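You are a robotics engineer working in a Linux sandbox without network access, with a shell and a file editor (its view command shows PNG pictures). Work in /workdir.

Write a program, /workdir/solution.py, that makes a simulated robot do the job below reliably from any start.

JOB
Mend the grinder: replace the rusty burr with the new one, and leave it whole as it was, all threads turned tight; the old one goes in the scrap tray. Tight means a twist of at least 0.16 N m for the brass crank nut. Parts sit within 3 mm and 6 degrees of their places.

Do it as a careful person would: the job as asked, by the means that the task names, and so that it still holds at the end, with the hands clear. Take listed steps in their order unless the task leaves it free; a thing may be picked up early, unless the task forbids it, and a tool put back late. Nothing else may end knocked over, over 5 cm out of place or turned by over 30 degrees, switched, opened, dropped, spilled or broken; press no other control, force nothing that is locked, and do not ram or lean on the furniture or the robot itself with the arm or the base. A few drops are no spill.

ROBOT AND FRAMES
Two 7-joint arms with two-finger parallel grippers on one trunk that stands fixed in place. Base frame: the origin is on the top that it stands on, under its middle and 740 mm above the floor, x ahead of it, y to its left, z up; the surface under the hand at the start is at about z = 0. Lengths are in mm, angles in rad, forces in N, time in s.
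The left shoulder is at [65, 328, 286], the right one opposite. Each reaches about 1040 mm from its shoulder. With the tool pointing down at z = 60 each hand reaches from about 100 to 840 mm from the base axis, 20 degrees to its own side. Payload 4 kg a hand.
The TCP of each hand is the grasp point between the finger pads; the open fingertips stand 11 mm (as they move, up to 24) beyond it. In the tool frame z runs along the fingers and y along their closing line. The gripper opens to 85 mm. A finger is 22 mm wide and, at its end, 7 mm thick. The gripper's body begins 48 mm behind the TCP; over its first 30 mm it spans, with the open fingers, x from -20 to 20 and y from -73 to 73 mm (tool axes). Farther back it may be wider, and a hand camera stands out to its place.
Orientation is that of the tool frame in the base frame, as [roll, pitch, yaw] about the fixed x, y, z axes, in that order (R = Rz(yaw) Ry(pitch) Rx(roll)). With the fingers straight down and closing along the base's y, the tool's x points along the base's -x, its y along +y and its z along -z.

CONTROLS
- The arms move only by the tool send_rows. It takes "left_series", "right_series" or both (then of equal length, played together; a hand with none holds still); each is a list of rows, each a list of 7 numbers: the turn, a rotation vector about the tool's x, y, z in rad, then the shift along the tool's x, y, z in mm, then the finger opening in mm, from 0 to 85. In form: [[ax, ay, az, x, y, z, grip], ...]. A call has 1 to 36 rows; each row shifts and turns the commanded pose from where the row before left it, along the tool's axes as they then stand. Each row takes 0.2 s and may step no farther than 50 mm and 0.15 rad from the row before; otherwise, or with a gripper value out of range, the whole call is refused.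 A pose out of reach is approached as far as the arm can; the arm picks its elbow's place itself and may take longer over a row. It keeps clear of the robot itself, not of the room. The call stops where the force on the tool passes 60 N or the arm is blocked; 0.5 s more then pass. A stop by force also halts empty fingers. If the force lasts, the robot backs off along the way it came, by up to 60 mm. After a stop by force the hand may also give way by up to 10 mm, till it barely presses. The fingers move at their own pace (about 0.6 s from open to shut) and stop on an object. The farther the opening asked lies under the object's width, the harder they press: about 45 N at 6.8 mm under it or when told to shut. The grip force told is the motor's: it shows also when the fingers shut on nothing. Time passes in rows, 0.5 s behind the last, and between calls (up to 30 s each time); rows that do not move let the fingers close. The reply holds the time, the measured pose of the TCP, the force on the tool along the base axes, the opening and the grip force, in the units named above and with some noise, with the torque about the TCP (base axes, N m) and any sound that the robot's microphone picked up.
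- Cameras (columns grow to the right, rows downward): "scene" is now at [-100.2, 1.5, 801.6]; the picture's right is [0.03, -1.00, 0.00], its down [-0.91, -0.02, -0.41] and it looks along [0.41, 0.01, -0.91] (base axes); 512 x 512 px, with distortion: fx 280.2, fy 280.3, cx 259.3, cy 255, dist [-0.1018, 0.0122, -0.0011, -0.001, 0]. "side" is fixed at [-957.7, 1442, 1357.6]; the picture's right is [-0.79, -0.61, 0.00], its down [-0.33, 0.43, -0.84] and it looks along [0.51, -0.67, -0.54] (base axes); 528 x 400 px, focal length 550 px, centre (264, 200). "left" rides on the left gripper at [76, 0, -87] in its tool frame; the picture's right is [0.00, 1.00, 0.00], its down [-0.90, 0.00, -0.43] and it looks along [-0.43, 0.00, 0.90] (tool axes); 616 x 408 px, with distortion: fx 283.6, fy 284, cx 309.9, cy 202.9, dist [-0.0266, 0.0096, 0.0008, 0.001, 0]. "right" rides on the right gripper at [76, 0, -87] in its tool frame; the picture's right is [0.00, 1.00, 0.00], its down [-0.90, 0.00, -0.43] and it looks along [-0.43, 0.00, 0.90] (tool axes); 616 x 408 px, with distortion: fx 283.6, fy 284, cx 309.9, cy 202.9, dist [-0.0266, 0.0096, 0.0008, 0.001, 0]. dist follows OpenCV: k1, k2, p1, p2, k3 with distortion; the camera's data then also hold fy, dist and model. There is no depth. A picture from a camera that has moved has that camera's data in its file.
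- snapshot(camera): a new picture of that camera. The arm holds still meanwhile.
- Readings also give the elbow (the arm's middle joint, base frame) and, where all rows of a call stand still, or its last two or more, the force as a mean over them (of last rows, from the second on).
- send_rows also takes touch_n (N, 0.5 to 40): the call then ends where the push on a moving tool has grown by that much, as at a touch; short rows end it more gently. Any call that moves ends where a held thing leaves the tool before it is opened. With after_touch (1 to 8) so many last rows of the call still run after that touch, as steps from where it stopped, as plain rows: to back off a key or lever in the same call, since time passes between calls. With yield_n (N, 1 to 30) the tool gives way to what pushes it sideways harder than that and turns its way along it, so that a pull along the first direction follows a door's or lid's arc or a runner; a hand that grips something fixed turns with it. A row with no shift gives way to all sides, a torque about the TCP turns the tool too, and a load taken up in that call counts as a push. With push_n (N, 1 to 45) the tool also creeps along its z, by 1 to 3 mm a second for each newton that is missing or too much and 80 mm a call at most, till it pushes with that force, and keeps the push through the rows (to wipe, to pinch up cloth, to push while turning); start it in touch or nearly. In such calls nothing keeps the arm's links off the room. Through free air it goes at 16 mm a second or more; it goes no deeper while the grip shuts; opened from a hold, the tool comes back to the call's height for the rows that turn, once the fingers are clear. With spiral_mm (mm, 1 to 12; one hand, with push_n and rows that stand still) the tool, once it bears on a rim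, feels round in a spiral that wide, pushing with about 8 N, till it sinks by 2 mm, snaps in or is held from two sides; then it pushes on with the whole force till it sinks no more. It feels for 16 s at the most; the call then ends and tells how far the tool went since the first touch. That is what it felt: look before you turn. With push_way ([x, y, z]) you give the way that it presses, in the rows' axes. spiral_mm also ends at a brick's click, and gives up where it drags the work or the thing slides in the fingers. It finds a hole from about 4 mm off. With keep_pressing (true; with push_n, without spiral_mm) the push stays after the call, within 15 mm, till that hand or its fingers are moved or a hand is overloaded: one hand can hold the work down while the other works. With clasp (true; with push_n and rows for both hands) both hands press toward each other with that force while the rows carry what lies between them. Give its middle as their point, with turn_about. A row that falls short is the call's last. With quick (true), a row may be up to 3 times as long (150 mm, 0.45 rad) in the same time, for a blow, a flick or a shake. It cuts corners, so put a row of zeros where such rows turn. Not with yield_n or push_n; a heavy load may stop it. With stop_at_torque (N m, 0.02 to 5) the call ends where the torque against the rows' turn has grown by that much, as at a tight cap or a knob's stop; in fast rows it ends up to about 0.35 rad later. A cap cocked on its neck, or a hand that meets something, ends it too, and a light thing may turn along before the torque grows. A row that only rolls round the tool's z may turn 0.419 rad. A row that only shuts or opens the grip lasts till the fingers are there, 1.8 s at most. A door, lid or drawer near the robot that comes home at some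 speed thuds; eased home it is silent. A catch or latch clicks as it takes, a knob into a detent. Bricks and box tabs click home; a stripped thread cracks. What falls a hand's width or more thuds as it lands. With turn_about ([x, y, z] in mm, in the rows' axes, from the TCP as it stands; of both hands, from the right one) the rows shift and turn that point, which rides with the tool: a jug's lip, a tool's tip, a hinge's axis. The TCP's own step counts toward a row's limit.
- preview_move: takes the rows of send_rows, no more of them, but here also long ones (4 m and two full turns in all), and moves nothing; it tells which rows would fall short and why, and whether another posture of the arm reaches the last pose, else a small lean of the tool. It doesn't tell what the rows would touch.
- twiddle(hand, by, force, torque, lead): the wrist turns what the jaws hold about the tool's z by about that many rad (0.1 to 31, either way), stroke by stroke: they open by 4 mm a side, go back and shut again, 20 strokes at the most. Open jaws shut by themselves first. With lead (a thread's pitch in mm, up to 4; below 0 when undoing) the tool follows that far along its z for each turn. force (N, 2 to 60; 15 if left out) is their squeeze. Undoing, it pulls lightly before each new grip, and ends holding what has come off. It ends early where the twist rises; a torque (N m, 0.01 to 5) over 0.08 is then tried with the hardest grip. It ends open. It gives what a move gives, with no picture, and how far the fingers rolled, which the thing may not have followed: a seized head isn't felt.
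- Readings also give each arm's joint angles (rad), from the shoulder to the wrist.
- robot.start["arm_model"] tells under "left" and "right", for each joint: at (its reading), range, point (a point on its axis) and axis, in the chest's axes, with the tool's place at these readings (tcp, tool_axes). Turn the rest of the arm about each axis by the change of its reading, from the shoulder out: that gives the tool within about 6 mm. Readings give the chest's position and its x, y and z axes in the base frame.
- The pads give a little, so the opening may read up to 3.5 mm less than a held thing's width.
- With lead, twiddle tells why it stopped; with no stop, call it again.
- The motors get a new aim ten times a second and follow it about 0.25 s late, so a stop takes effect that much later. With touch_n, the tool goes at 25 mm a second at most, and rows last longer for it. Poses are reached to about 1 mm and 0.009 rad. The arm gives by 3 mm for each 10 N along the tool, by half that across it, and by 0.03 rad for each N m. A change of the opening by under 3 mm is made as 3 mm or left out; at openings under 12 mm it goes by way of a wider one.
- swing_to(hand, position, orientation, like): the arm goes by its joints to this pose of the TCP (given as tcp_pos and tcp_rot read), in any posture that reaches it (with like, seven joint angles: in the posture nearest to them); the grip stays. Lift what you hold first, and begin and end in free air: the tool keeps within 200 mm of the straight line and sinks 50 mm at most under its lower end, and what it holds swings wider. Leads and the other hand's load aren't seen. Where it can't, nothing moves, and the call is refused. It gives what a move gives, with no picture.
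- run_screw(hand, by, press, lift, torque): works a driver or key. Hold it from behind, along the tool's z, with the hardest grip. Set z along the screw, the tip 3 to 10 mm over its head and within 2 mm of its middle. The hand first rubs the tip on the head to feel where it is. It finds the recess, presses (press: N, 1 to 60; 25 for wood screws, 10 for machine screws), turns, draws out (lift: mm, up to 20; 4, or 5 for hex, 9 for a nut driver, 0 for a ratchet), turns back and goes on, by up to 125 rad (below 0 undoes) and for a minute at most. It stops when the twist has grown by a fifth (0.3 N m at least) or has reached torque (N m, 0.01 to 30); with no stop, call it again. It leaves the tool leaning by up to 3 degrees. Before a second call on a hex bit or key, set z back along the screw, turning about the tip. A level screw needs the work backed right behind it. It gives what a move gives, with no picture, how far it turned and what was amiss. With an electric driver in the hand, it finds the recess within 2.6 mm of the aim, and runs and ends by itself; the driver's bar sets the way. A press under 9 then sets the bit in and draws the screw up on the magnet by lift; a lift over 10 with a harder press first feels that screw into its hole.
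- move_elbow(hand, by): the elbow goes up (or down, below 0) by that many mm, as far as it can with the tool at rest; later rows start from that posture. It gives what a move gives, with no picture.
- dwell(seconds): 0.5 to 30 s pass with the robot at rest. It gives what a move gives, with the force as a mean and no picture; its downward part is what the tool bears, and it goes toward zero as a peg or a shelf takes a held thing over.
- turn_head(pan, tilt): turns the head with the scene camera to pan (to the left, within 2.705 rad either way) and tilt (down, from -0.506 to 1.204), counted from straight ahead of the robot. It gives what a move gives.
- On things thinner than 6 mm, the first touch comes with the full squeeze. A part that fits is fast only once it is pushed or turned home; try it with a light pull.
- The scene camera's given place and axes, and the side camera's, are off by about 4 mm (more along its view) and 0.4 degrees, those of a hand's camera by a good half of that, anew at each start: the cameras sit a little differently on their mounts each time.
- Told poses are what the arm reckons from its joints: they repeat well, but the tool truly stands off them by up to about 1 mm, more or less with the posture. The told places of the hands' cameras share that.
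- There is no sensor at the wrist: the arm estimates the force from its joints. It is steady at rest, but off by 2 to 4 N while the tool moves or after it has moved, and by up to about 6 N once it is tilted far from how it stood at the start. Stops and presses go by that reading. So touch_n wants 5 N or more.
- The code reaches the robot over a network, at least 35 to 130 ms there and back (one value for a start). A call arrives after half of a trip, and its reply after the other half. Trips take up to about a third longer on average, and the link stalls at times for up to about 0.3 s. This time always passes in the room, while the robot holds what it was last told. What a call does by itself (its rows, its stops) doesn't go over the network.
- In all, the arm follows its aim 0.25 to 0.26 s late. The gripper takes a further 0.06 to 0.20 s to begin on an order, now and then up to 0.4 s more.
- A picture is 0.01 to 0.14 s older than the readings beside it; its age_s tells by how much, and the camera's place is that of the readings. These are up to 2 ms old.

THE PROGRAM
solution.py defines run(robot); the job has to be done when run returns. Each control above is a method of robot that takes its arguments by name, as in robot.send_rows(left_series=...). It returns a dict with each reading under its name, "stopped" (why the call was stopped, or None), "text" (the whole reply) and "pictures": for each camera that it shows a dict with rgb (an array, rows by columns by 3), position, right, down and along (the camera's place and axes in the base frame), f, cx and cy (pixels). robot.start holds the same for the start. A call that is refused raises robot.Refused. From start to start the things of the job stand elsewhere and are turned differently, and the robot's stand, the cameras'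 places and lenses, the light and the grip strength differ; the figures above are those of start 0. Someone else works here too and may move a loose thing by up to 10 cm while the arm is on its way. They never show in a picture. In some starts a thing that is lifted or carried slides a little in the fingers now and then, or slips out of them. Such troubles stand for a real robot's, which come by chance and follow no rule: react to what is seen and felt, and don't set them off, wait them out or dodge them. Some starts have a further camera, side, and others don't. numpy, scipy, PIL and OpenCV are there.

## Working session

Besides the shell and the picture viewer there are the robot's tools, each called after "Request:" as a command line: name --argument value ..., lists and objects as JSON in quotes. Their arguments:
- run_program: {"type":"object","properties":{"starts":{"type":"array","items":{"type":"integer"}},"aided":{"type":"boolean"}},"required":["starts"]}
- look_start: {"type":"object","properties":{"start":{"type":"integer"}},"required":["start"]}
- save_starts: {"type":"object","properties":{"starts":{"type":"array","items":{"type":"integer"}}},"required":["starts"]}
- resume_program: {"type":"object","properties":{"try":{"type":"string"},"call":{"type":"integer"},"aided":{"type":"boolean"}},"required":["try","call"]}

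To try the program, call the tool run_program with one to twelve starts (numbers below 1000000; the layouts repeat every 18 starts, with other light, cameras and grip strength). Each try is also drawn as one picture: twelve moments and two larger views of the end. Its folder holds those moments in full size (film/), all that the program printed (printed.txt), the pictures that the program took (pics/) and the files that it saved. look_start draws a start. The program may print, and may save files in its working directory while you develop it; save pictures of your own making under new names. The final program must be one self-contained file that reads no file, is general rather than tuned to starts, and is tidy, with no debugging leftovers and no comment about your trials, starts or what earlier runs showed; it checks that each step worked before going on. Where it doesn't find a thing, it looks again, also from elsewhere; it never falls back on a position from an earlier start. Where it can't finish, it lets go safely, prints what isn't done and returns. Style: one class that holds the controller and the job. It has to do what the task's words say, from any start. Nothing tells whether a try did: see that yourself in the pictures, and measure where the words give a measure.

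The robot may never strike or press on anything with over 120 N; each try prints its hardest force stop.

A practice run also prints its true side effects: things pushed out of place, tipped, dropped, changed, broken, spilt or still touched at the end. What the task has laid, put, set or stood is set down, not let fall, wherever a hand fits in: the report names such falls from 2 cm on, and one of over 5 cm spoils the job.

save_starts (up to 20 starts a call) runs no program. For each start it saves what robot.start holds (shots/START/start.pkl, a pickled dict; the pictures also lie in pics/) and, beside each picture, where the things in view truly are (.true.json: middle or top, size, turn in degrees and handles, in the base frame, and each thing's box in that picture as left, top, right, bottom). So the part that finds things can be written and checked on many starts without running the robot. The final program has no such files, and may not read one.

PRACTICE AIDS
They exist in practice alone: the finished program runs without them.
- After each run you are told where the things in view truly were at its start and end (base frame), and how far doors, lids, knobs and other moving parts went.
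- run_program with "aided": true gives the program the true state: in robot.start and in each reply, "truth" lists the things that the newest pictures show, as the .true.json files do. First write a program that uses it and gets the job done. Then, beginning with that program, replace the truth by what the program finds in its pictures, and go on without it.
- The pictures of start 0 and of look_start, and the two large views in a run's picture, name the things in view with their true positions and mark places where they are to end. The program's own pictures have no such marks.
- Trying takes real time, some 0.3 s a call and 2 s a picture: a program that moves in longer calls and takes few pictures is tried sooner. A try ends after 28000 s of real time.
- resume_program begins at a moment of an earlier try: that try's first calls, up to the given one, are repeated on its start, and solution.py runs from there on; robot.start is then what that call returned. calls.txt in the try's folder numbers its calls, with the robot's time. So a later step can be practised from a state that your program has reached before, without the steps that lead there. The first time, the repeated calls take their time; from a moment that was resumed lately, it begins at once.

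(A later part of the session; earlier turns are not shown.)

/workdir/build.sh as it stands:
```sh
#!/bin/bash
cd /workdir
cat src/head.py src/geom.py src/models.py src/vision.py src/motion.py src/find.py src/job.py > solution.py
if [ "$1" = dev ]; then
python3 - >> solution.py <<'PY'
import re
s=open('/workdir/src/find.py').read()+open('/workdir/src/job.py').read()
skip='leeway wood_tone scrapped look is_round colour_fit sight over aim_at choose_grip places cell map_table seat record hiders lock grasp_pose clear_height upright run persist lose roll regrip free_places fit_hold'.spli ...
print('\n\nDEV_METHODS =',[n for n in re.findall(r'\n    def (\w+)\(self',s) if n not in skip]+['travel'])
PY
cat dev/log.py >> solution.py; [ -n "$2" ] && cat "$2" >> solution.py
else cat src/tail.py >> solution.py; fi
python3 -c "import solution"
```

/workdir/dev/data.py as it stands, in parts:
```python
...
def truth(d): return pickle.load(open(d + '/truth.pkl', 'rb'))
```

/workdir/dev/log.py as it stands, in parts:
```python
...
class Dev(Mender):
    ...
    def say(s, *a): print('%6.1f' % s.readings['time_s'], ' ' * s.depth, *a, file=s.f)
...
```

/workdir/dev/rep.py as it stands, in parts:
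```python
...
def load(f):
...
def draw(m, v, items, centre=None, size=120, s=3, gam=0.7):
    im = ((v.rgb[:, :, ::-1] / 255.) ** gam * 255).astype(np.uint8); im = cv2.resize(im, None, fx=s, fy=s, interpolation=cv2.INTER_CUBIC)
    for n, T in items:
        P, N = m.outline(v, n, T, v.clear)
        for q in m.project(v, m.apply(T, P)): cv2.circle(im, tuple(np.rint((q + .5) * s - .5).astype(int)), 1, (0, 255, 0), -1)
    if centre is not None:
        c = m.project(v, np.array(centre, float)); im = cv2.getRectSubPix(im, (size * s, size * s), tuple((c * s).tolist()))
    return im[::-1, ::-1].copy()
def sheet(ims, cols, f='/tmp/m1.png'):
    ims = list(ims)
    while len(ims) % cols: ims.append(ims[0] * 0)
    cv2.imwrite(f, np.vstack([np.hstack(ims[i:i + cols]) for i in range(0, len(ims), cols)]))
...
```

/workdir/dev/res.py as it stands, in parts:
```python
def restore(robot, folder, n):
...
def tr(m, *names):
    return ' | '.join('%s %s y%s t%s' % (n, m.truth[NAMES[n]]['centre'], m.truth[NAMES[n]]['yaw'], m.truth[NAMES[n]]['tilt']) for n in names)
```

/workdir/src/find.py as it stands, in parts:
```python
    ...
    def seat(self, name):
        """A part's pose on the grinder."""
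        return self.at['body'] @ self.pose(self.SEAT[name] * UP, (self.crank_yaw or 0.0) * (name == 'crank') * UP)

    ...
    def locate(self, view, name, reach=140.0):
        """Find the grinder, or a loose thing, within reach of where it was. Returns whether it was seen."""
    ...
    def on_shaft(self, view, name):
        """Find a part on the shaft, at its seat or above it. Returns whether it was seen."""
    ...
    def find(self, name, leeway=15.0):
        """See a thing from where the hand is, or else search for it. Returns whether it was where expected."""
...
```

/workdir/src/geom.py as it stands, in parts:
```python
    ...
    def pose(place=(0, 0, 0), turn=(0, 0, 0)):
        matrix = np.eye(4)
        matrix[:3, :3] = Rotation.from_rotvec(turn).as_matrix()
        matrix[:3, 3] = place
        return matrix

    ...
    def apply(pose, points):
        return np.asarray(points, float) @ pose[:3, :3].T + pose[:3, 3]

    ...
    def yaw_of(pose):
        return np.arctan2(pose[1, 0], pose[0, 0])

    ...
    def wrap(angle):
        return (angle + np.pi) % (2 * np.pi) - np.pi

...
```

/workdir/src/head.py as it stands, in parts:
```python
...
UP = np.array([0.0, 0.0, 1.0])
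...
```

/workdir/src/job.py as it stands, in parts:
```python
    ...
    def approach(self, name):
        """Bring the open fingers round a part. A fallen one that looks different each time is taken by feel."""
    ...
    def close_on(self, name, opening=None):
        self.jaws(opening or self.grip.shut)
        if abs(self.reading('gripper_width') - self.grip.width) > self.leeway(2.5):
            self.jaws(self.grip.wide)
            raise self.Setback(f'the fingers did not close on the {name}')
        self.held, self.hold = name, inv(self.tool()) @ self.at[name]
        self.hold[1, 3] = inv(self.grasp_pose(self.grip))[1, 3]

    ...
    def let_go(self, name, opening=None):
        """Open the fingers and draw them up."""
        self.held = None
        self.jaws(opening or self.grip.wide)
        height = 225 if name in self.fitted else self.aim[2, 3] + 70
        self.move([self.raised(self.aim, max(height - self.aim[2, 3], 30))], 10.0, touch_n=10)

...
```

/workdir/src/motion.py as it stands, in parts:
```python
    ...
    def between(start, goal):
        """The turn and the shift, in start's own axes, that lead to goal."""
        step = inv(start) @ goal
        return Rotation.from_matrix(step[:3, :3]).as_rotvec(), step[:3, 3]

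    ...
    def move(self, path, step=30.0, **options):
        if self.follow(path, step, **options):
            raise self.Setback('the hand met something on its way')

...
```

```bash
cd /workdir && cat dev/rep.py dev/res.py; cat src/motion.py
```

```text
import sys, pickle, glob; sys.path.insert(0, '/workdir')
import numpy as np, cv2
src = ''.join(open(f'/workdir/src/{n}.py').read() for n in ('head', 'geom', 'models', 'vision', 'motion', 'find', 'job'))
exec(src)
np.set_printoptions(precision=1, suppress=True, linewidth=200)
NAMES = {'body': 'spice grinder body', 'tray': 'scrap tray', 'new burr': 'new burr', 'leaflet': 'spice grinder leaflet', 'nut': 'brass crank nut', 'crank': 'grinder crank', 'hopper': 'copper hopper', 'old burr': 'rusty burr'}
MID = {'body': (0, 0, 86), 'tray': (0, 0, 11), 'new burr': (0, 0, 11), 'old burr': (0, 0, 11), 'leaflet': (0, 0, 133), 'nut': (0, 0, 7.5), 'crank': (36, 0, 20), 'hopper': (0, 0, 33)}
class R: pass
_starts = {}
def state(f): return pickle.load(open(f, 'rb'))[1]
def load(f):
    p, st = pickle.load(open(f, 'rb')); p['rgb'] = cv2.imdecode(p['rgb'], 1)
    lay = int(f.split('start')[1].split('/')[0]) % 18
    if lay not in _starts: _starts[lay] = pickle.load(open(f'/workdir/shots/{lay}/start.pkl', 'rb'))
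    r = R(); r.start = _starts[lay]; m = Mender(r)
    for k, v in st.items():
        if k not in ('tool', 'width'): setattr(m, k, v)
    for k, v in st.get('variants', {}).items(): m.shapes[k] = m.lies[k][v]
    if isinstance(m.fitted, list): m.fitted = {n: np.linalg.inv(m.at['body']) @ m.at[n] if n in m.at else m.pose(m.SEAT[n] * UP) for n in m.fitted}
    if isinstance(m.fallen, set): m.fallen = next(iter(m.fallen), None)
    hand = p['rgb'].shape[1] != 512
    v = m.develop(p, st['tool'], st['width']) if hand else m.develop(p); v.rgb = p['rgb']; m.aim = st['tool']
    return m, v
def off(m, n, pose=None):
    t = m.truth.get(NAMES[n]); pose = m.at[n] if pose is None else pose
    return m.apply(pose @ m.shapes[n].lie, MID[n]) - t['centre'] if t else np.full(3, np.nan)
def tilt(T): return np.degrees(np.arccos(min(T[2, 2], 1)))
def draw(m, v, items, centre=None, size=120, s=3, gam=0.7):
    im = ((v.rgb[:, :, ::-1] / 255.) ** gam * 255).astype(np.uint8); im = cv2.resize(im, None, fx=s, fy=s, interpolation=cv2.INTER_CUBIC)
    for n, T in items:
        P, N = m.outline(v, n, T, v.clear)
        for q in m.project(v, m.apply(T, P)): cv2.circle(im, tuple(np.rint((q + .5) * s - .5).astype(int)), 1, (0, 255, 0), -1)
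    if centre is not None:
        c = m.project(v, np.array(centre, float)); im = cv2.getRectSubPix(im, (size * s, size * s), tuple((c * s).tolist()))
    return im[::-1, ::-1].copy()
def sheet(ims, cols, f='/tmp/m1.png'):
    ims = list(ims)
    while len(ims) % cols: ims.append(ims[0] * 0)
    cv2.imwrite(f, np.vstack([np.hstack(ims[i:i + cols]) for i in range(0, len(ims), cols)]))
def files(pat): return sorted(glob.glob(f'/workdir/runs/{pat}/v_*.pkl'))
def var(m, n): return [x is m.shapes[n] for x in m.lies[n]].index(True)


def restore(robot, folder, n):
    import glob
    m = Dev(robot)
    st = pickle.load(open('/workdir/runs/%s/v_%03d.pkl' % (folder, n), 'rb'))[1]
    for k, v in st.items():
        if k not in ('tool', 'width'): setattr(m, k, v)
    for k, v in st.get('variants', {}).items(): m.shapes[k] = m.lies[k][v]
    if isinstance(m.fallen, set): m.fallen = next(iter(m.fallen), None)
    m.grip = m.GRIPS[m.held or 'nut']
    if 'arm_model' not in robot.start:
        robot.start['arm_model'] = pickle.load(open('/workdir/shots/%d/start.pkl' % (int(folder.split('start')[1]) % 18), 'rb'))['arm_model']
    m.aim = m.goal = m.tool(); m.opening = min(85.0, float(m.reading('gripper_width'))) if not m.held else m.GRIPS[m.held].shut
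    return m


def tr(m, *names):
    return ' | '.join('%s %s y%s t%s' % (n, m.truth[NAMES[n]]['centre'], m.truth[NAMES[n]]['yaw'], m.truth[NAMES[n]]['tilt']) for n in names)
    # ------------------------------------------------------------------ the arm

    def call(self, control, **arguments):
        reply = getattr(self.robot, control)(**arguments)
        self.readings.update(reply)
        return reply

    def reading(self, name):
        return np.array(self.readings[f'{self.hand}_{name}'], float)

    def tool(self, hand=None):
        hand = hand or self.hand
        turn = Rotation.from_euler('xyz', self.readings[hand + '_tcp_rot']).as_rotvec()
        return self.pose(self.readings[hand + '_tcp_pos'], turn)

    def chain(self, hand, angles):
        """The joints' places and the tool's pose at these joint angles."""
        model = self.robot.start['arm_model'][hand]
        frame = self.pose(self.readings['chest position'])
        frame[:3, :3] = np.transpose(self.readings['chest axes'])
        joints, changes = [], np.subtract(angles, model['at'])
        for point, axis, change in zip(np.array(model['point']), np.array(model['axis']), changes):
            joints.append(self.apply(frame, point))
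            frame = frame @ self.pose(point, self.unit(axis) * change) @ self.pose(-point)
        tool = self.pose(model['tcp'])
        tool[:3, :3] = np.transpose(model['tool_axes'])
        return joints, frame @ tool

    def rest(self, hand):
        """Swing an arm, elbow up, to where it hides little of the table."""
        goal = self.chain(hand, self.REST)[1]
        for _ in range(2):
            try:
                self.call('swing_to', hand=hand, position=goal[:3, 3].tolist(), like=self.REST,
                          orientation=Rotation.from_matrix(goal[:3, :3]).as_euler('xyz').tolist())
                break
            except self.robot.Refused:
                self.call('move_elbow', hand=hand, by=200)
        if hand == self.hand:
            self.aim = self.tool()

    @staticmethod
    def between(start, goal):
        """The turn and the shift, in start's own axes, that lead to goal."""
        step = inv(start) @ goal
        return Rotation.from_matrix(step[:3, :3]).as_rotvec(), step[:3, 3]

    def rows(self, path, step, turn_step=0.145):
        """The rows that lead from the present aim through these poses, and the pose after each row."""
        rows, poses = [], [self.aim]
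        for goal in path:
            start, (turn, shift) = poses[-1], self.between(poses[-1], goal)
            rolling = norm([*shift, *turn[:2]]) < 1e-7
            count = int(np.ceil(max(norm(shift) / step, norm(turn) / max(turn_step, 0.41 * rolling), 1)))
            for share in np.arange(1, count + 1) / count:
                poses.append(start @ self.pose(shift * share, turn * share))
                rows.append(np.r_[(*self.between(*poses[-2:]), self.opening)].round(6).tolist())
        return rows, poses[1:]

    def reachable(self, path):
        """Whether the arm could follow this path all the way."""
        path = [path[0], *path[1:-2:1 + len(path) // 30], *path[-2:]]
        reply = self.robot.preview_move(**{self.hand + '_series': self.rows(path, 900.0, 3.0)[0]})
        return 'hand would fall short' not in reply['text']

    def follow(self, path, step=30.0, **options):
        """Move the tool through these poses. Returns whether it was stopped on the way.

        Half of what the tool then lacks is made up in the next move, unless the grinder holds it back.
        """
        rows, poses = self.rows(path, step)
        share = 0.0 if self.held in self.fitted else 0.5
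        for first in range(0, len(rows), 36):
            reply = self.call('send_rows', **{self.hand + '_series': rows[first:first + 36]}, **options)
            goal = poses[:first + 36][-1]
            turn, shift = self.between(goal, self.tool())
            short = norm(shift) > (6 if share else 9) or norm(turn) > 0.05
            self.aim = self.tool() if reply['stopped'] or short else goal @ self.pose(shift * share, turn * share)
            self.check_width()
            if reply['stopped']:
                return True
            if short:
                raise self.Setback('the arm fell short of its aim')
        return False

    def move(self, path, step=30.0, **options):
        if self.follow(path, step, **options):
            raise self.Setback('the hand met something on its way')

    def raised(self, pose, by):
        return self.pose(by * UP) @ pose

    def jaws(self, opening):
        self.opening = float(opening)
        self.call('send_rows', **{self.hand + '_series': [[0.0] * 6 + [self.opening]]})

    def check_width(self):
        if self.held:
            self.at[self.held] = self.tool() @ self.hold
            if self.reading('gripper_width') < self.grip.width - 4.5:
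                self.lose(self.held, 'has slipped out of the fingers')

    def centre(self, goal, point):
        """Go to a tool pose until this point of the tool, by the readings, is over its aim."""
        for _ in range(5):
            self.move([goal], 6.0)
            if norm((self.apply(self.tool(), point) - self.apply(goal, point))[:2]) < 0.35:
                break

    # ------------------------------------------------------------------ planning

    def posture(self, tools):
        """For tool poses taken with the elbow up: their strain, the wrist's roll, the elbows and wrists."""
        wrists = tools[:, :3, 3] - self.HAND * tools[:, :3, 2]
        span = norm(wrists - self.shoulder, axis=1, keepdims=True)
        line = (wrists - self.shoulder) / span
        above = self.unit(UP - line * line[:, 2:])
        along = np.clip((self.UPPER_ARM ** 2 - self.FOREARM ** 2 + span ** 2) / (2 * span), 0, self.UPPER_ARM)
        elbows = self.shoulder + along * line + np.sqrt(self.UPPER_ARM ** 2 - along ** 2) * above
        forearm = self.unit(wrists - elbows)
        local = np.einsum('nij,ni->nj', tools[:, :3, :3], forearm)
        bend = np.arccos(np.clip(local[:, 2], -1, 1))
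        under = (np.cross(np.cross(above, line), forearm) * tools[:, :3, 2]).sum(1)
        ahead = ((elbows - self.shoulder) * self.unit(line * [1, 1, 0])).sum(1)
        excess = [(span[:, 0] - 690) / 15, (320 - span[:, 0]) / 25, (0.65 - bend) / 0.12, (bend - 1.8) / 0.08,
                  (0.15 - under) / 0.12, (20 - ahead) / 50]
        return (np.maximum(excess, 0) ** 2).sum(0), np.arctan2(local[:, 1], local[:, 0]), elbows, wrists

    def distance(self, points, skip=()):
        """About how far the points are from the nearest known thing."""
        nearest = np.full(points.shape[:-1], 1000.0)
        for name, pose in self.at.items():
            if name not in skip and name != self.held:
                local = self.apply(inv(pose), points)
                for faces in self.shapes[name].faces:
                    nearest = np.minimum(nearest, (local @ faces[:, :3].T + faces[:, 3]).max(-1))
        return nearest

    def crowding(self, tools, skip=(), load=True):
        """A cost for each tool pose that grows as the hand, the forearm or the load come near a thing."""
        balls = self.HAND_BALLS
        if self.held and load:
            corners = self.apply(self.hold, np.vstack([solid[::6] for solid in self.shapes[self.held].bulk]))
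            balls = np.vstack([balls, np.column_stack([corners, np.full(len(corners), 3.0)])])
        _, _, elbows, wrists = self.posture(tools)
        points = np.einsum('nij,bj->nbi', tools[:, :3, :3], balls[:, :3]) + tools[:, None, :3, 3]
        forearm = wrists[:, None] + (elbows - wrists)[:, None] * np.array([[0.3], [0.6], [1.0]])
        gap = (self.distance(np.concatenate([points, forearm], 1), skip) - np.r_[balls[:, 3], 55, 55, 60]).min(1)
        return (np.maximum(35 - gap, 0) / 10) ** 2

    def unease(self, tools, skip=()):
        """How poorly each tool pose suits for work.

        That takes in strain, roll, crowding, a wrist beyond the table, and likeness to poses that gave trouble.
        """
        strain, roll, _, wrists = self.posture(tools)
        beyond = [max(0, 60 - cv2.pointPolygonTest(self.table, (x, y), True)) / 60 for x, y, _ in wrists]
        cost = strain + 0.25 * roll ** 2 + self.crowding(tools, skip, load=False) + np.square(beyond)
        for pose in self.awkward:
            near = norm(tools[:, :2, 3] - pose[:2, 3], axis=1) < 60
            cost += 6 * near * self.ramp((tools[:, :3, :3] * pose[:3, :3]).sum((1, 2)), 2, 3)
        return cost

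    def yaw_costs(self, place, yaws, hold, rise, skip=()):
        """For upright poses at a place: how poorly the tool, at hold in their frame, suits there and rise above."""
        tools = np.array([self.pose(place, yaw * UP) for yaw in yaws]) @ hold
        return self.unease(tools, skip) + self.unease(self.raised(tools, rise), skip)

    def best_yaw(self, place, hold, rise, skip=(), extra=0.0, swing=0.0):
        """The upright pose at a place that suits best, with an extra cost for each yaw and room to swing both ways."""
        poses = np.array([self.pose(place, yaw * UP) for yaw in YAWS])
        cost = self.yaw_costs(place, YAWS, hold, rise, skip) + extra
        if swing:
            cost += 100 * (np.abs(self.posture(poses @ hold)[1]) > 2.8)
            cost = maximum_filter1d(cost, 1 + 2 * round(swing / YAWS[1]), mode='wrap')
        return poses[cost.argmin()]

    def split(self, tool):
        """A tool's attitude as a yaw about the vertical, followed by a lean about a level axis."""
        axis = np.cross(-UP, tool[:3, 2])
        lean = self.unit(axis) * np.arctan2(norm(axis), -tool[2, 2])
        return self.yaw_of(self.pose(turn=-lean) @ tool @ DOWN), lean

    def routes(self, goal):
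        """Ways up, across and down to a tool pose, the best first: either way round, level or sloping."""
        start, shift = self.aim, goal[:3, 3] - self.aim[:3, 3]
        (yaw, lean), (end_yaw, end_lean) = self.split(start), self.split(goal)
        lowest = min(max(start[2, 3], goal[2, 3]), self.CLEAR)
        profiles = [(z, z, z) for z in (lowest, 140, 190, 240, 270, 300, 350, 400)]
        profiles += [(start[2, 3], z, z) for z in (240, 270) if z > start[2, 3]]
        profiles += [(z, z, max(goal[2, 3], 120)) for z in (240, 270) if z > goal[2, 3]]
        side = np.sign(self.shoulder[1])
        rolled = -side * self.reading('joint angles')[6]
        routes = []
        for sweep in self.wrap(end_yaw - yaw) + 2 * np.pi * np.arange(-1, 2):
            count = max(norm(shift[:2]) / 30, abs(sweep) / 0.14, norm(end_lean - lean) / 0.1)
            shares = np.linspace(0, 1, 2 + int(count))
            level = np.array([self.pose(start[:3, 3] + share * shift, lean + share * (end_lean - lean))
                              @ self.pose(turn=(yaw + share * sweep) * UP) @ DOWN for share in shares])
            for heights in profiles:
                across = level.copy()
                across[:, 2, 3] = np.interp(shares, (0, 0.5, 1), heights)
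                strain, roll, _, _ = self.posture(across)
                roll = np.unwrap(roll)
                roll = np.abs(roll + 2 * np.pi * np.round((rolled - roll[0]) / (2 * np.pi)) + 0.12 * side)
                wound = max(roll.max() - max(np.pi, roll[0]), 0)
                crowding, low = self.crowding(across).max(), min(heights) < max(heights[1], lowest)
                cost = strain.max() + 2 * crowding + 300 * wound + heights[1] / 200 + abs(sweep) / 10 + 3 * low
                if crowding < 6 or not low:
                    routes.append((cost, [*across, goal]))
        routes.sort(key=lambda route: route[0])
        return [route for cost, route in routes[:8] if cost < routes[0][0] + 12]

    def travel(self, goal):
        """Go to a tool pose by the best way that the arm can follow; it feels its way down."""
        self.goal = goal
        for route in self.routes(goal):
            if self.reachable(route):
                break
        else:
            raise self.NoWay('the arm finds no way to its aim')
        self.move([*route[:-1], self.raised(goal, max(min(route[-2][2, 3], self.CLEAR) - goal[2, 3], 0))], 32.0)
        self.mind_elbow()
        if self.aim[2, 3] > goal[2, 3] + 3:
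            self.move([goal], 10.0, touch_n=12)

    def mind_elbow(self):
        _, roll, elbows, _ = self.posture(self.tool()[None])
        sunk = elbows[0, 2] - self.reading('elbow')[2]
        if sunk > 60 and abs(roll[0]) < 2.4:
            self.call('move_elbow', hand=self.hand, by=float(sunk))
            self.aim = self.tool()
            self.check_width()
```

```bash
cd /workdir && cat src/models.py src/vision.py src/geom.py src/tail.py
```

```text
    # ------------------------------------------------------------------ the things

    @staticmethod
    def shape(solids, lines=(), probes=(), halo=None, turns=1, period=2 * np.pi, bulk=None):
        """A thing, as the cameras see it and as the hand has to keep clear of it.

        solids are convex and give its outline; lines are closed edges on its faces, anticlockwise from outside.
        probes are points of a material; halo is the middle and radius of a circle clear of the first material.
        turns is the number of yaws worth telling apart within period; bulk is the room that it takes.
        """
        bulk = bulk or solids
        return SimpleNamespace(solids=solids, lines=lines, probes=probes, halo=halo, bulk=bulk, lie=np.eye(4),
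                               faces=[np.unique(ConvexHull(solid).equations.round(3), axis=0) for solid in bulk],
                               yaws=np.arange(turns) * period / turns)

    def build_shapes(self):
        ring, grid, shape = self.ring, self.grid, self.shape

        def lathe(*profile, x=0.0):
            return np.vstack([ring(radius, z, x) for radius, z in profile])

        def rounded(half_x, half_y, radius, z):
            corner = ring(radius, z, count=24)
            return corner + np.sign(corner.round(6)) * [half_x - radius, half_y - radius, 0]

        def on_page(along, up):
            points = grid(along, up)
            return np.column_stack([points[:, 0], 150 * points[:, 1] - 96, 265 * points[:, 1]])

        burr = [lathe((21.5, 0), (22, 0.6), (22, 12.5), (11, 22))], [ring(5.5, 21.5), ring(5.5, 0)[::-1]]
        return {
            'body': shape(
                [grid([-60, 60], [-60, 60], [66, 70.7])],
                [ring(3.35, 74.4, x, y, 16) for x, y in grid([-48, 48], [-48, 48])],
                [('dark', ring(54, 72, count=16)), ('dark', ring(42, 72, count=12))], (50 * UP, 135), 30, np.pi / 2,
                [np.vstack([grid([-68, 68], [-68, 68], [0, 14]), grid([-60, 60], [-60, 60], [self.PLATE])]),
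                 lathe((5, self.PLATE), (5, self.SHAFT_TOP))]),
            'nut': shape(
                [lathe((14.6, 5.1), (15.1, 5.7), (15.1, 14.4), (14.6, 15)), lathe((8.3, 0), (8.3, 5.1))],
                [ring(4.55, 14.8), ring(4.3, 0)[::-1], ring(8.3, 0)[::-1]],
                [('brass', ring(8, 10, count=10))], (10 * UP, 24)),
            'crank': shape(
                [lathe((11.5, 0.5), (11.5, 12.7)), grid([8, 78], [-6.5, 6.5], [0.5, 6.8]),
                 lathe((7, 10), (12, 17), (12, 32), (10.5, 36.5), (7, 39.3), (3, 40), x=72.5)],
                [ring(4.6, 12.7), ring(4.6, 0.5)[::-1], grid([10, 78], [-6.5, 6.5], [0.5])[[0, 1, 3, 2]]],
                [('dark', ring(7, 8, count=8)), ('brass', ring(6, 28, 72, count=8)),
                 ('dark', grid(np.arange(14, 40, 5), [-3, 3], [4])), ('no dark', ring(23, 6, count=12)[2:11])],
                turns=48),
            'hopper': shape(
                [lathe((27.3, 0.3), (27.3, 3)), lathe((26.4, 3), (26.4, 22), (19, 36)),
                 lathe((19, 40), (29, 54.5), (29.1, 66))],
                [ring(25.9, 66), ring(24.5, 0.3)[::-1]],
                [('copper', np.vstack([ring(16, z, count=8) for z in (15, 33, 52)])),
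                 ('no wood', ring(24, 4, count=12)), ('no wood', ring(27, 62, count=12))], (33 * UP, 54)),
            'new burr': shape(*burr, [('steel', ring(14, 13, count=12))], (11 * UP, 34)),
            'old burr': shape(*burr, [('rust', ring(14, 13, count=12))], (11 * UP, 34)),
            'tray': shape(
                [np.vstack([rounded(62, 47, 10, 0), rounded(65, 50, 12, 20)])], [],
                [('red', ring(44, 12, count=24)), ('red', grid(np.linspace(-57, 57, 9), np.linspace(-42, 42, 7), [16])),
                 ('no red', np.vstack([grid([-75, 75], np.linspace(-45, 45, 7), [13]),
                                       grid(np.linspace(-60, 60, 9), [-60, 60], [13])]))],
                turns=12, period=np.pi,
                bulk=[wall * [side, side, 1] for side in (1, -1)
                      for wall in (grid([60, 65], [-50, 50], [0, 22]), grid([-65, 65], [45, 50], [0, 22]))]),
            'leaflet': shape(
                [np.vstack([grid([-210, 210], [-96, 96], [0]), grid([-210, 210], [54], [265])])], [],
                [('no wood', ring(60, 30, count=8)),
                 ('paper', on_page(np.linspace(-195, 195, 9), np.linspace(0.06, 0.94, 6))),
                 ('no paper', np.vstack([on_page([-235, 235], np.linspace(0.1, 0.9, 5)),
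                                         on_page(np.linspace(-190, 190, 7), [-0.07, 1.08])])),
                 ('no wood', grid(np.linspace(-200, 200, 5), np.linspace(-85, 85, 4), [0])),
                 ('no paper', grid(np.linspace(-200, 200, 9), [-118], [0]))], turns=36),
            'idle hand': shape([grid([-95, 95], [-80, 80], [-330, 15])]),
        }

    def pinch(self, contact, width, yaw, lean, then, room=np.inf):
        """A grip whose fingertips reach past a point, as far as the table and the room ahead let them.

        then is the way that the part is to lie when it is set down again.
        """
        sin, cos = np.sin(lean), np.cos(lean)
        tip = np.array([min(-10 * sin, room - 1.7 - 11 * cos), 0, max(-10 * cos, 1.7 + 11 * abs(sin) - contact[2])])
        tcp = self.apply(self.pose(contact, yaw * UP), tip + self.fingertip(width) * np.array([sin, 0, cos]))
        return SimpleNamespace(yaw=yaw, lean=lean, tcp=tcp, wide=min(width + 22, 85), shut=width - 8, width=width,
                               then=then)

    def carrying_grips(self, shape, across, along):
        """Grips from all sides, upright or leaning, that only carry a part to a better place."""
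        sides = [across] if len(shape.yaws) == 1 else [across, along] * 2
        return [self.pinch(self.apply(shape.lie, contact), width, quarter * np.pi / 2, lean, shape)
                for quarter, (contact, width) in enumerate(sides) for lean in (0.0, 0.35, 0.7)]

    def lay(self, name, turned, tilt, yaw=0.0, roll=0.0):
        """A part that has fallen over: turned by yaw, tilt and roll about the z, y and x axes.

        Its first grip leans so that, after a quarter turn about the closing line, it sets the part down as turned.
        """
        part, (_, (contact, width), along) = self.shapes[name], self.CONTACTS[name]
        lie = self.pose(turn=(roll, 0, 0)) @ self.pose(turn=(0, -tilt, 0)) @ self.pose(turn=yaw * UP)
        lie = lie @ self.pose(-part.probes[0][1].mean(0))
        lie = self.raised(lie, -self.apply(lie, np.vstack(part.solids))[:, 2].min())
        shape = self.shape([self.apply(lie, solid) for solid in part.solids],
                           [self.apply(lie, line) for line in part.lines],
                           [(material, self.apply(lie, points)) for material, points in part.probes],
                           part.halo and (self.apply(lie, part.halo[0]), part.halo[1]), 48 if tilt < np.pi else 1)
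        shape.lie = lie
        shape.grips = self.carrying_grips(shape, (contact, width), along)
        if name != 'old burr':
            room = self.apply(turned.lie, contact)[2] - (7 if name == 'crank' else 0)
            shape.grips.insert(0, self.pinch(self.apply(lie, contact), width, 0.0, -0.6, turned, room))
        return shape

    def build_lies(self, name):
        """The ways that a part can lie on a level surface, upright first; each has its grips, the usual one first.

        A crank on its back is set down aslant, so that it tips onto its side.
        """
        upright, contact = self.shapes[name], self.CONTACTS[name][0]
        upright.grips = [self.GRIPS[name], *self.carrying_grips(upright, contact, contact)]
        if name == 'crank':
            on_back, aslant = (self.lay(name, upright, 2.78, roll=roll) for roll in (0.0, 0.6))
            on_back.probes[1:2] = [('dark', self.apply(on_back.lie, points))
                                   for points in (self.grid([70, 75], [-3, 3], [0.5]), self.ring(9, 0.5, count=8))]
            arm = self.apply(on_back.lie, (36, 0, 3.6))
            on_back.grips = [self.pinch(arm, 13.0, yaw, 0.0, aslant) for yaw in (0.0, np.pi)]
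            return [upright, on_back] + [self.lay(name, upright, tilt, side * np.pi / 2, -side * dip)
                                         for side in (1, -1) for tilt, dip in ((np.pi / 2, 0.0), (1.31, 0.052))]
        on_side = self.lay(name, upright, 1.535 if name == 'hopper' else np.pi / 2)
        return [upright, on_side, self.lay(name, on_side, np.pi)]

    # ------------------------------------------------------------------ pictures

    def develop(self, picture, tool=None, opening=None):
        """A picture with its camera, its gradients and how much each pixel looks like each material."""
        rgb = picture['rgb'].astype(np.float32)
        soft = cv2.GaussianBlur(rgb, (0, 0), 0.8)
        camera = self.pose(picture['position'])
        camera[:3, :3] = np.column_stack([picture['right'], picture['down'], picture['along']])
        view = SimpleNamespace(
            told=camera, camera=camera if tool is None else camera @ self.mount, tool=tool,
            focal=np.array([picture['f'], picture.get('fy', picture['f'])]),
            middle=np.array([picture['cx'], picture['cy']]) - 0.5, lens=picture.get('dist', np.zeros(5)),
            clear=np.ones(rgb.shape[:2], np.float32))
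        if tool is not None:
            for finger in self.fingers(opening):
                self.paint(view, view.clear, self.apply(tool, finger), 0)
            view.clear = cv2.erode(view.clear, np.ones((7, 7)))
        level = np.log(soft + 8)
        tone = np.dstack([level[..., 1], level[..., 0] - level[..., 1], level[..., 2] - level[..., 1]])
        view.slopes, view.colour_slopes = ([cv2.Sobel(image, cv2.CV_32F, *order) / 8 for order in ((1, 0), (0, 1))]
                                           for image in (soft, tone * np.float32([0, 50, 20])))
        view.maps = self.materials(*np.moveaxis(tone - self.wood_tone(view, tone), -1, 0))
        return view

    def wood_tone(self, view, tone):
        """The brightness and colour that the table's wood has in this picture."""
        if self.table is None:
            places = self.grid(np.arange(150, 650, 10), np.arange(-250, 250, 10), [0])
        else:
            places = self.places(10)
            places = places[self.pick(self.bare, self.cell(places)) > 20]
        pixels = self.project(view, places)
        pixels = pixels[self.pick(self.mask(view, self.at.keys() - {'idle hand'}), pixels) > 0]
        if len(pixels) > 50:
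            self.wood = np.median(self.pick(tone, pixels), 0)
        tones = tone[::3, ::3].reshape(-1, 3)
        alike = tones[(np.abs(tones - self.wood) < [0.7, 0.055, 0.07]).all(1)]
        return np.median(alike, 0) if len(alike) > 300 else self.wood

    def materials(self, light, red, blue):
        """Likeness to each material, from brightness and colour relative to the table's wood."""
        ramp = self.ramp
        grey = ramp(blue - red, 0.12, 0.22) * ramp(red, 0.06, 0)
        wood = ramp(np.abs(red), 0.1, 0.06) * ramp(np.abs(blue), 0.15, 0.1) * ramp(light, -0.8, -0.6)
        maps = {
            'wood': wood,
            'sure wood': wood * ramp(blue - red, 0.14, 0.1),
            'dark': ramp(light, -0.45, -0.7) * ramp(red, 0.25, 0.1),
            'steel': grey * ramp(light, -0.75, -0.5),
            'brass': ramp(blue, -0.09, -0.18) * ramp(red + 0.15 * blue, 0.26, 0.17) * ramp(light, -1.1, -0.75),
            'copper': ramp(red, 0.12, 0.22) * ramp(blue, 0.14, 0.06),
            'rust': ramp(red, 0.15, 0.28) * ramp(blue, 0.06, -0.02),
            'red': ramp(red, 0.25, 0.42) * ramp(blue, -0.08, 0),
            'paper': grey * ramp(blue, 0.1, 0.15) * ramp(light, -0.4, -0.2),
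        }
        return {**maps, **{'no ' + name: 1 - image for name, image in maps.items()}}

    def fingers(self, opening):
        """Both fingers with their links, as solids in the tool frame."""
        gap, tip = opening / 2, self.fingertip(opening)
        finger = np.vstack([self.grid([-11, 11], [gap, gap + 8], [tip]), self.grid([-11, 11], [gap], [tip - 38]),
                            self.grid([-14, 14], [gap + 22], [tip - 30])])
        links = np.vstack([self.grid([-20, 20], [gap + 3, gap + 28], [tip - 45]),
                           self.grid([-20, 20], [12, 73], [-62])])
        return [solid * [1, side, 1] for solid in (finger, links) for side in (1, -1)]

    @staticmethod
    def fingertip(opening):
        """How far the fingertips stand beyond the TCP."""
        return np.sqrt(57.15 ** 2 - (opening / 2 - 5.9) ** 2) - 33.15

    @staticmethod
    def project(view, points):
        local = (points - view.camera[:3, 3]) @ view.camera[:3, :3]
        depth = np.maximum(local[..., 2], 1.0)
        x, y = np.clip(local[..., 0] / depth, -4, 4), np.clip(local[..., 1] / depth, -4, 4)
        k1, k2, p1, p2, k3 = view.lens
        r2 = x * x + y * y
        gain = 1 + r2 * (k1 + r2 * (k2 + r2 * k3))
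        bent = np.stack([x * gain + 2 * p1 * x * y + p2 * (r2 + 2 * x * x),
                         y * gain + 2 * p2 * x * y + p1 * (r2 + 2 * y * y)], -1)
        return bent * view.focal + view.middle

    @staticmethod
    def pick(image, pixels):
        """The image's values at the nearest pixels, zero outside it."""
        column, row = np.moveaxis(np.rint(pixels).astype(int), -1, 0)
        inside = (column >= 0) & (column < image.shape[1]) & (row >= 0) & (row < image.shape[0])
        values = image[row * inside, column * inside]
        values[~inside] = 0
        return values

    def paint(self, view, image, solid, value):
        pixels = np.clip(self.project(view, solid), -2000, 2000)
        cv2.fillConvexPoly(image, cv2.convexHull(np.rint(pixels).astype(np.int32)), value)

    def mask(self, view, names, moved=np.eye(4)):
        """Where the view is hidden neither by the fingers nor by these things."""
        clear = np.ones_like(view.clear)
        for name in names:
            for solid in self.shapes[name].bulk:
                self.paint(view, clear, self.apply(moved @ self.at[name], solid), 0)
        return view.clear * cv2.erode(clear, np.ones((5, 5)))

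    def likeness(self, view, name, places, yaw, clear, first=None):
        """How well the colours fit a thing that stands at each of the places, from 0 to 1."""
        shape, turn = self.shapes[name], self.pose(turn=yaw * UP)
        borne = [part for part in ('hopper', 'nut') if name == 'body' and part in self.fitted]
        probes = shape.probes + [(material, points + self.SEAT[part] * UP)
                                 for part in borne for material, points in self.shapes[part].probes]
        groups = [(view.maps[material], places[:, None] + self.apply(turn, points)) for material, points in probes]
        if shape.halo:
            middle, radius = shape.halo
            middles = places + self.apply(turn, middle)
            ray = self.unit(middles - view.camera[:3, 3])
            across = self.unit(np.cross(ray, view.camera[:3, 0]))
            around = self.ring(radius, 0, count=16)[:, :2] @ np.stack([across, np.cross(ray, across)], 1)
            groups.append((view.maps['no ' + shape.probes[0][0]], middles[:, None] + around))
        score, least_seen = 1.0, 0.15 if name == 'tray' and self.held else 0.7
        for image, points in groups[:first]:
            pixels = self.project(view, points)
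            seen = self.pick(clear, pixels)
            score = score * (self.pick(image, pixels) * seen).mean(1) / np.maximum(seen.mean(1), least_seen)
        return score

    def spot(self, view, name, places, step, clear):
        """The most likely pose of a thing among the places, by its colours, and how well they fit."""
        places = places[self.likeness(view, name, places, 0.0, clear, first=1) > 0.25]
        if not len(places):
            return np.eye(4), 0.0
        yaws = self.shapes[name].yaws if name != 'body' else np.zeros(1)
        spread = yaws[1] if len(yaws) > 1 else 0.0
        for _ in range(3):
            scores = np.array([self.likeness(view, name, places, yaw, clear) for yaw in yaws])
            turn, place = np.unravel_index(scores.argmax(), scores.shape)
            good = (scores[turn] >= 0.98 * scores.max()) & (norm(places - places[place], axis=1) < 4 * step)
            best, yaw = places[good].mean(0), yaws[turn]
            step, spread = step / 2, spread / 2
            places = best + self.grid(np.arange(-4, 5), np.arange(-4, 5), [0]) * step
            yaws = np.unique(yaw + spread * np.arange(-2, 3))
        return self.pose(best, yaw * UP), scores.max()

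    def outline(self, view, name, pose, clear):
        """Points on a thing's visible edges, in its own frame, and the edges' normals in the picture."""
        shape = self.shapes[name]
        hulls = []
        for solid in shape.solids:
            pixels = self.project(view, self.apply(pose, solid)).astype(np.float32)
            order = cv2.convexHull(pixels, returnPoints=False)[:, 0]
            hulls.append((solid[order], pixels[order]))
        eye = self.apply(inv(pose), view.camera[:3, 3])
        loops = [corners for corners, _ in hulls]
        loops += [line for line in shape.lines
                  if self.unit(np.cross(*np.diff(line[:3], axis=0))) @ self.unit(eye - line[0]) > 0.25]
        points, normals = [], []
        for index, corners in enumerate(loops):
            corners = np.vstack([corners, corners[:1]])
            pixels = self.project(view, self.apply(pose, corners))
            run = np.r_[0, np.cumsum(norm(np.diff(pixels, axis=0), axis=1))]
            marks = np.linspace(0, run[-1], int(np.clip(run[-1] / 4, 16, 60)), endpoint=False) + 0.3
            before, here, after = (np.column_stack([np.interp(marks + shift, run, axis) for axis in corners.T])
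                                   for shift in (-0.3, 0, 0.3))
            pixels = self.project(view, self.apply(pose, here))
            along = self.project(view, self.apply(pose, after)) - self.project(view, self.apply(pose, before))
            keep = self.pick(clear, pixels) > 0
            for other, (_, hull) in enumerate(hulls):
                if index < len(hulls) and other != index:
                    keep &= [cv2.pointPolygonTest(hull, tuple(pixel), True) < -1.5 for pixel in pixels]
            points.append(here[keep])
            normals.append(self.unit(along[keep, ::-1] * [1, -1]))
        return np.vstack(points), np.vstack(normals)

    @staticmethod
    def contrast(view, name, pixels, normals):
        """The strength of a thing's edges with these normals at these pixels (points by trials by 2).

        The tray's outline is told from the shading of its rim by colour alone.
        """
        slopes = view.colour_slopes if name == 'tray' else view.slopes
        gx, gy = (cv2.remap(slope, pixels.astype(np.float32), None, cv2.INTER_CUBIC) for slope in slopes)
        nx, ny = normals[:, 0, None, None], normals[:, 1, None, None]
        across, along = norm(gx * nx + gy * ny, axis=-1), norm(gx * ny - gy * nx, axis=-1)
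        return np.maximum(across - 0.5 * along, 0)

    def shift_onto_edges(self, view, name, poses, reach, clear, plane=np.eye(3)[:2]):
        """The pose, among these shifted by up to reach in a plane, whose outline best lies on edges."""
        steps = np.linspace(-reach, reach, 2 * int(min(reach / 0.7, 14)) + 1)
        shifts = self.grid(steps, steps) @ plane
        best = (0.0, poses[0])
        for pose in poses:
            points, normals = self.outline(view, name, pose, clear)
            if len(points) >= 12:
                pixels = self.project(view, self.apply(pose, points)[:, None] + shifts)
                strength = self.contrast(view, name, pixels, normals)
                support = (strength / (strength + 8)).mean(0)
                if support.max() > best[0]:
                    best = (support.max(), self.pose(shifts[support.argmax()]) @ pose)
        return best[1]

    def edges(self, view, name, pose, width, clear):
        """The edges found within width pixels of a thing's outline: points, normals, pixels, weights."""
        points, normals = self.outline(view, name, pose, clear)
        if not len(points):
            return points, normals, normals, np.zeros(0)
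        offsets = np.arange(-width, width + 0.01, 0.25)
        pixels = self.project(view, self.apply(pose, points))
        strength = self.contrast(view, name, pixels[:, None] + normals[:, None] * offsets[:, None], normals)
        peaks = strength * (strength >= np.roll(strength, 1, 1)) * (strength >= np.roll(strength, -1, 1))
        peaks[:, [0, -1]] = 0
        best = (peaks * np.exp(-(offsets / width) ** 2)).argmax(1)
        peak = peaks[np.arange(len(points)), best]
        return points, normals, pixels + normals * offsets[best, None], self.ramp(peak, 2, 8)

    def fit(self, sightings, spread, arrange):
        """Fit parameters, with priors of this spread, so that outlines lie on the pictures' edges.

        sightings lists (view, name, mask); arrange(x) gives the pose for each of them.
        Returns the parameters and, for each sighting, the share of its outline that lies on an edge.
        """
        spread = np.array(spread, float)
        x = np.zeros(len(spread))

        def misses(x):
            return [((self.project(view, self.apply(pose, points)) - pixels) * normals).sum(1)
                    for (view, _, _), pose, (points, normals, pixels, _) in zip(sightings, arrange(x * spread), found)]

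        for width, scale in ((4, 1.2), (3, 0.7), (2, 0.45), (2, 0.35)):
            found = [self.edges(view, name, pose, width, clear)
                     for (view, name, clear), pose in zip(sightings, arrange(x * spread))]
            weights = np.concatenate([each[3] for each in found])
            for _ in range(3):
                trust = np.sqrt(weights / (1 + (np.concatenate(misses(x)) / scale) ** 2))
                x = least_squares(lambda x: np.r_[np.concatenate(misses(x)) * trust, x], x, max_nfev=3).x
        shares = [(each[3] * (np.abs(miss) < 0.9)).sum() / max(len(miss), 24) for miss, each in zip(misses(x), found)]
        return x * spread, shares

    def refine(self, view, name, pose, spread, clear):
        """A thing's pose from its edges; spread bounds its shifts and turns along and about its own axes."""
        x, shares = self.fit([(view, name, clear)], spread, lambda x: [pose @ self.pose(x[:3], x[3:])])
        return pose @ self.pose(x[:3], x[3:]), shares[0]

    # ------------------------------------------------------------------ geometry

    @staticmethod
    def pose(place=(0, 0, 0), turn=(0, 0, 0)):
        matrix = np.eye(4)
        matrix[:3, :3] = Rotation.from_rotvec(turn).as_matrix()
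        matrix[:3, 3] = place
        return matrix

    @staticmethod
    def apply(pose, points):
        return np.asarray(points, float) @ pose[:3, :3].T + pose[:3, 3]

    @staticmethod
    def unit(vectors):
        return vectors / (norm(vectors, axis=-1, keepdims=True) + 1e-9)

    @staticmethod
    def yaw_of(pose):
        return np.arctan2(pose[1, 0], pose[0, 0])

    @staticmethod
    def wrap(angle):
        return (angle + np.pi) % (2 * np.pi) - np.pi

    @staticmethod
    def ring(radius, z, x=0.0, y=0.0, count=48):
        angle = np.arange(count) * 2 * np.pi / count
        return np.column_stack([x + radius * np.cos(angle), y + radius * np.sin(angle), np.full(count, z)])

    @staticmethod
    def grid(*axes):
        return np.stack(np.meshgrid(*axes, indexing='ij'), -1).reshape(-1, len(axes)).astype(float)

    @staticmethod
    def ramp(value, zero, one):
        return np.clip((value - zero) / (one - zero), 0, 1)



def run(robot):
    Mender(robot).run()
```

```bash
cd /workdir && cat > /tmp/e1.py <<'E'
import sys; sys.path.insert(0,'/workdir/dev')
from rep import *
ims=[]
for d in sorted(glob.glob('/workdir/runs/05[23]_start*'))+sorted(glob.glob('/workdir/runs/049_start*')):
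    fs=sorted(glob.glob(d+'/v_*.pkl'))
    m,v=load(fs[-1])
    if 'nut' not in m.fitted: continue
    m.locate(v,'body'); 
    ok=m.on_shaft(v,'crank')
    turn=m.between(m.seat('crank'), m.at['crank'])[0]
    t=m.truth['grinder crank']
    # direction of crank relative to the camera
    rel=np.degrees(m.wrap(m.yaw_of(m.seat('crank'))-m.yaw_of(v.tool)))
    print(d[-12:], ok, np.degrees(turn), t['tilt'], 'rel %.0f'%rel)
    if '119' in d or '053_start114' in d: ims.append(draw(m,v,[('crank',m.at['crank'])],m.apply(m.at['crank'],(30,0,10)),260,2))
sheet(ims,2)
E
python3 /tmp/e1.py
```

```text
052_start104 True [-0.1  3.2  0.1] 4 rel 27
052_start105 True [-0.1  2.1  0.7] 4 rel -115
052_start108 True [-0.2  3.1  0.1] 4 rel 27
052_start109 True [-0.4  3.3  0. ] 4 rel 16
052_start110 True [-0.3  3.3  0.4] 4 rel 13
052_start111 True [0.  3.8 0.5] 4 rel -11
052_start112 True [-0.3  3.4  0.2] 4 rel 21
052_start113 True [-0.2  3.3  0.4] 4 rel 27
052_start118 True [-0.2  3.6  0.5] 4 rel 12
052_start123 True [-0.2  3.8 -0. ] 4 rel -105
/052_start96 True [-0.1  3.5  0.7] 4 rel 1
053_start114 True [0.1 3.4 0.6] 4 rel -9
053_start115 True [0.  3.5 0.3] 4 rel 4
053_start116 True [0.1 3.7 0.6] 4 rel -10
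053_start117 True [0.2 4.6 0.4] 4 rel 59
053_start119 True [ 0.1  6.2 -2.2] 6 rel -28
053_start120 True [0.1 4.5 0.3] 4 rel 61
053_start121 True [-0.1  4.2 -0.9] 4 rel -34
053_start123 True [-0.   4.4  0.2] 4 rel -135
053_start124 True [-0.1  3.5 -0.3] 4 rel 36
053_start125 True [0.1 4.  0.2] 4 rel 70
053_start126 True [-0.2  3.3  0.3] 4 rel 27
053_start141 True [ 0.   4.7 -0. ] 4 rel -134
/049_start84 True [0.1 4.  0.1] 4 rel 61
/049_start85 True [ 0.1  4.2 -0.3] 4 rel -34
/049_start86 True [-0.2  3.5  0.2] 4 rel 28
/049_start87 True [-0.   4.6  0.2] 4 rel -135
/049_start88 True [-0.1  3.   0. ] 4 rel 37
/049_start89 True [0.2 4.6 0.2] 4 rel 70
/049_start90 True [-0.2  1.7  0.7] 4 rel -112
/049_start91 True [-0.3  3.2  0.3] 4 rel 16
/049_start92 True [-0.3  3.3  0.1] 4 rel 13
/049_start93 True [0.  3.6 0.2] 4 rel -11
/049_start94 True [-0.2  3.4  0.5] 4 rel 21
/049_start95 True [-0.3  3.5  0.1] 4 rel 26
```

```bash
cd /workdir && tail -5 runs/053_start119/calls.txt && grep -n "^369\|^ *369" runs/053_start119/calls.txt; cat > /tmp/x1.py <<'E'
exec(open('/dev/null').read())
E
cat dev/res.py > /tmp/x1.py; cat >> /tmp/x1.py <<'E'

def run(robot):
    m = restore(robot, '053_start119', 47)
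    try:
        m.find('crank'); m.say('READ', np.degrees(m.between(m.seat('crank'), m.at['crank'])[0]), tr(m, 'crank', 'nut', 'body'))
        for tilt in (0.03, 0.015, 0.0):
            m.approach('crank')
            m.close_on('crank')
            level = m.seat('crank') @ inv(m.hold)
            m.move([level], 3.0)
            m.say('LEVEL', tr(m, 'crank', 'nut', 'body'))
            top = m.pose(12.7 * UP)
            start, hand = m.aim @ m.hold @ top, inv(m.hold @ top)
            wiggle = [(4, tilt, yaw) for yaw in (0.05, -0.05, 0.03, 0)]
            for motion in ([(0, 0, 0)], [(4, tilt, 0)], wiggle, [(1, tilt + 0.015, 0)]):
                m.move([start @ m.pose((2, 0, -press), (0, nod, yaw)) @ hand for press, nod, yaw in motion], 1.0)
            m.let_go('crank')
            m.find('crank'); m.say('READ', np.degrees(m.between(m.seat('crank'), m.at['crank'])[0]), tr(m, 'crank', 'nut', 'body'))
    except Exception as e: m.say('!! EXC', traceback.format_exc())
E
./build.sh dev /tmp/x1.py
```

```text
394 622.0 s send_rows
395 622.1 s preview_move
396 623.2 s send_rows
397 623.3 s preview_move
398 628.5 s send_rows
369:369 600.4 s send_rows
```

```bash
cd /workdir && tail -9 runs/053_start119/calls.txt
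```

```text
390 617.5 s send_rows
391 618.7 s send_rows
392 620.9 s send_rows
393 620.9 s snapshot
394 622.0 s send_rows
395 622.1 s preview_move
396 623.2 s send_rows
397 623.3 s preview_move
398 628.5 s send_rows
```

Request:
resume_program --try "053_start119" --call 393 --aided true

```text
start 119: the program ran to its end; ended at 690 s after 57 calls; force stops 0; side effects: none; picture: runs/054_start119/film.png
truly, at the start (base frame, mm): spice grinder body middle [482.0, -149.0, 86.0], turned -41.0 degrees; new burr middle [432.0, -1.0, 11.0], turned 177.0 degrees; copper hopper middle [482.0, -149.0, 105.0], turned -41.0 degrees; grinder crank middle [511.0, -174.0, 162.0], turned -41.0 degrees; brass crank nut middle [482.0, -149.0, 166.0], turned -41.0 degrees; rusty burr middle [482.0, -149.0, 86.0], turned -41.0 degrees; scrap tray top [703.0, -23.0, 4.0], turned 34.0 degrees; spice grinder leaflet middle [638.0, 204.0, 133.0], turned 9.0 degrees
truly, at the end (base frame, mm): spice grinder body middle [482.0, -149.0, 86.0], turned -41.0 degrees; new burr middle [481.0, -149.0, 86.0], turned -164.0 degrees; copper hopper middle [482.0, -149.0, 105.0], turned -42.0 degrees; grinder crank middle [510.0, -176.0, 161.0], turned -43.0 degrees; brass crank nut middle [482.0, -149.0, 166.0], turned 34.0 degrees; rusty burr middle [708.0, -25.0, 15.0], turned -53.0 degrees; scrap tray top [703.0, -23.0, 4.0], turned 34.0 degrees; scrap tray middle [703.0, -23.0, 11.0], turned 34.0 degrees; spice grinder leaflet middle [638.0, 204.0, 133.0], turned 9.0 degrees
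```

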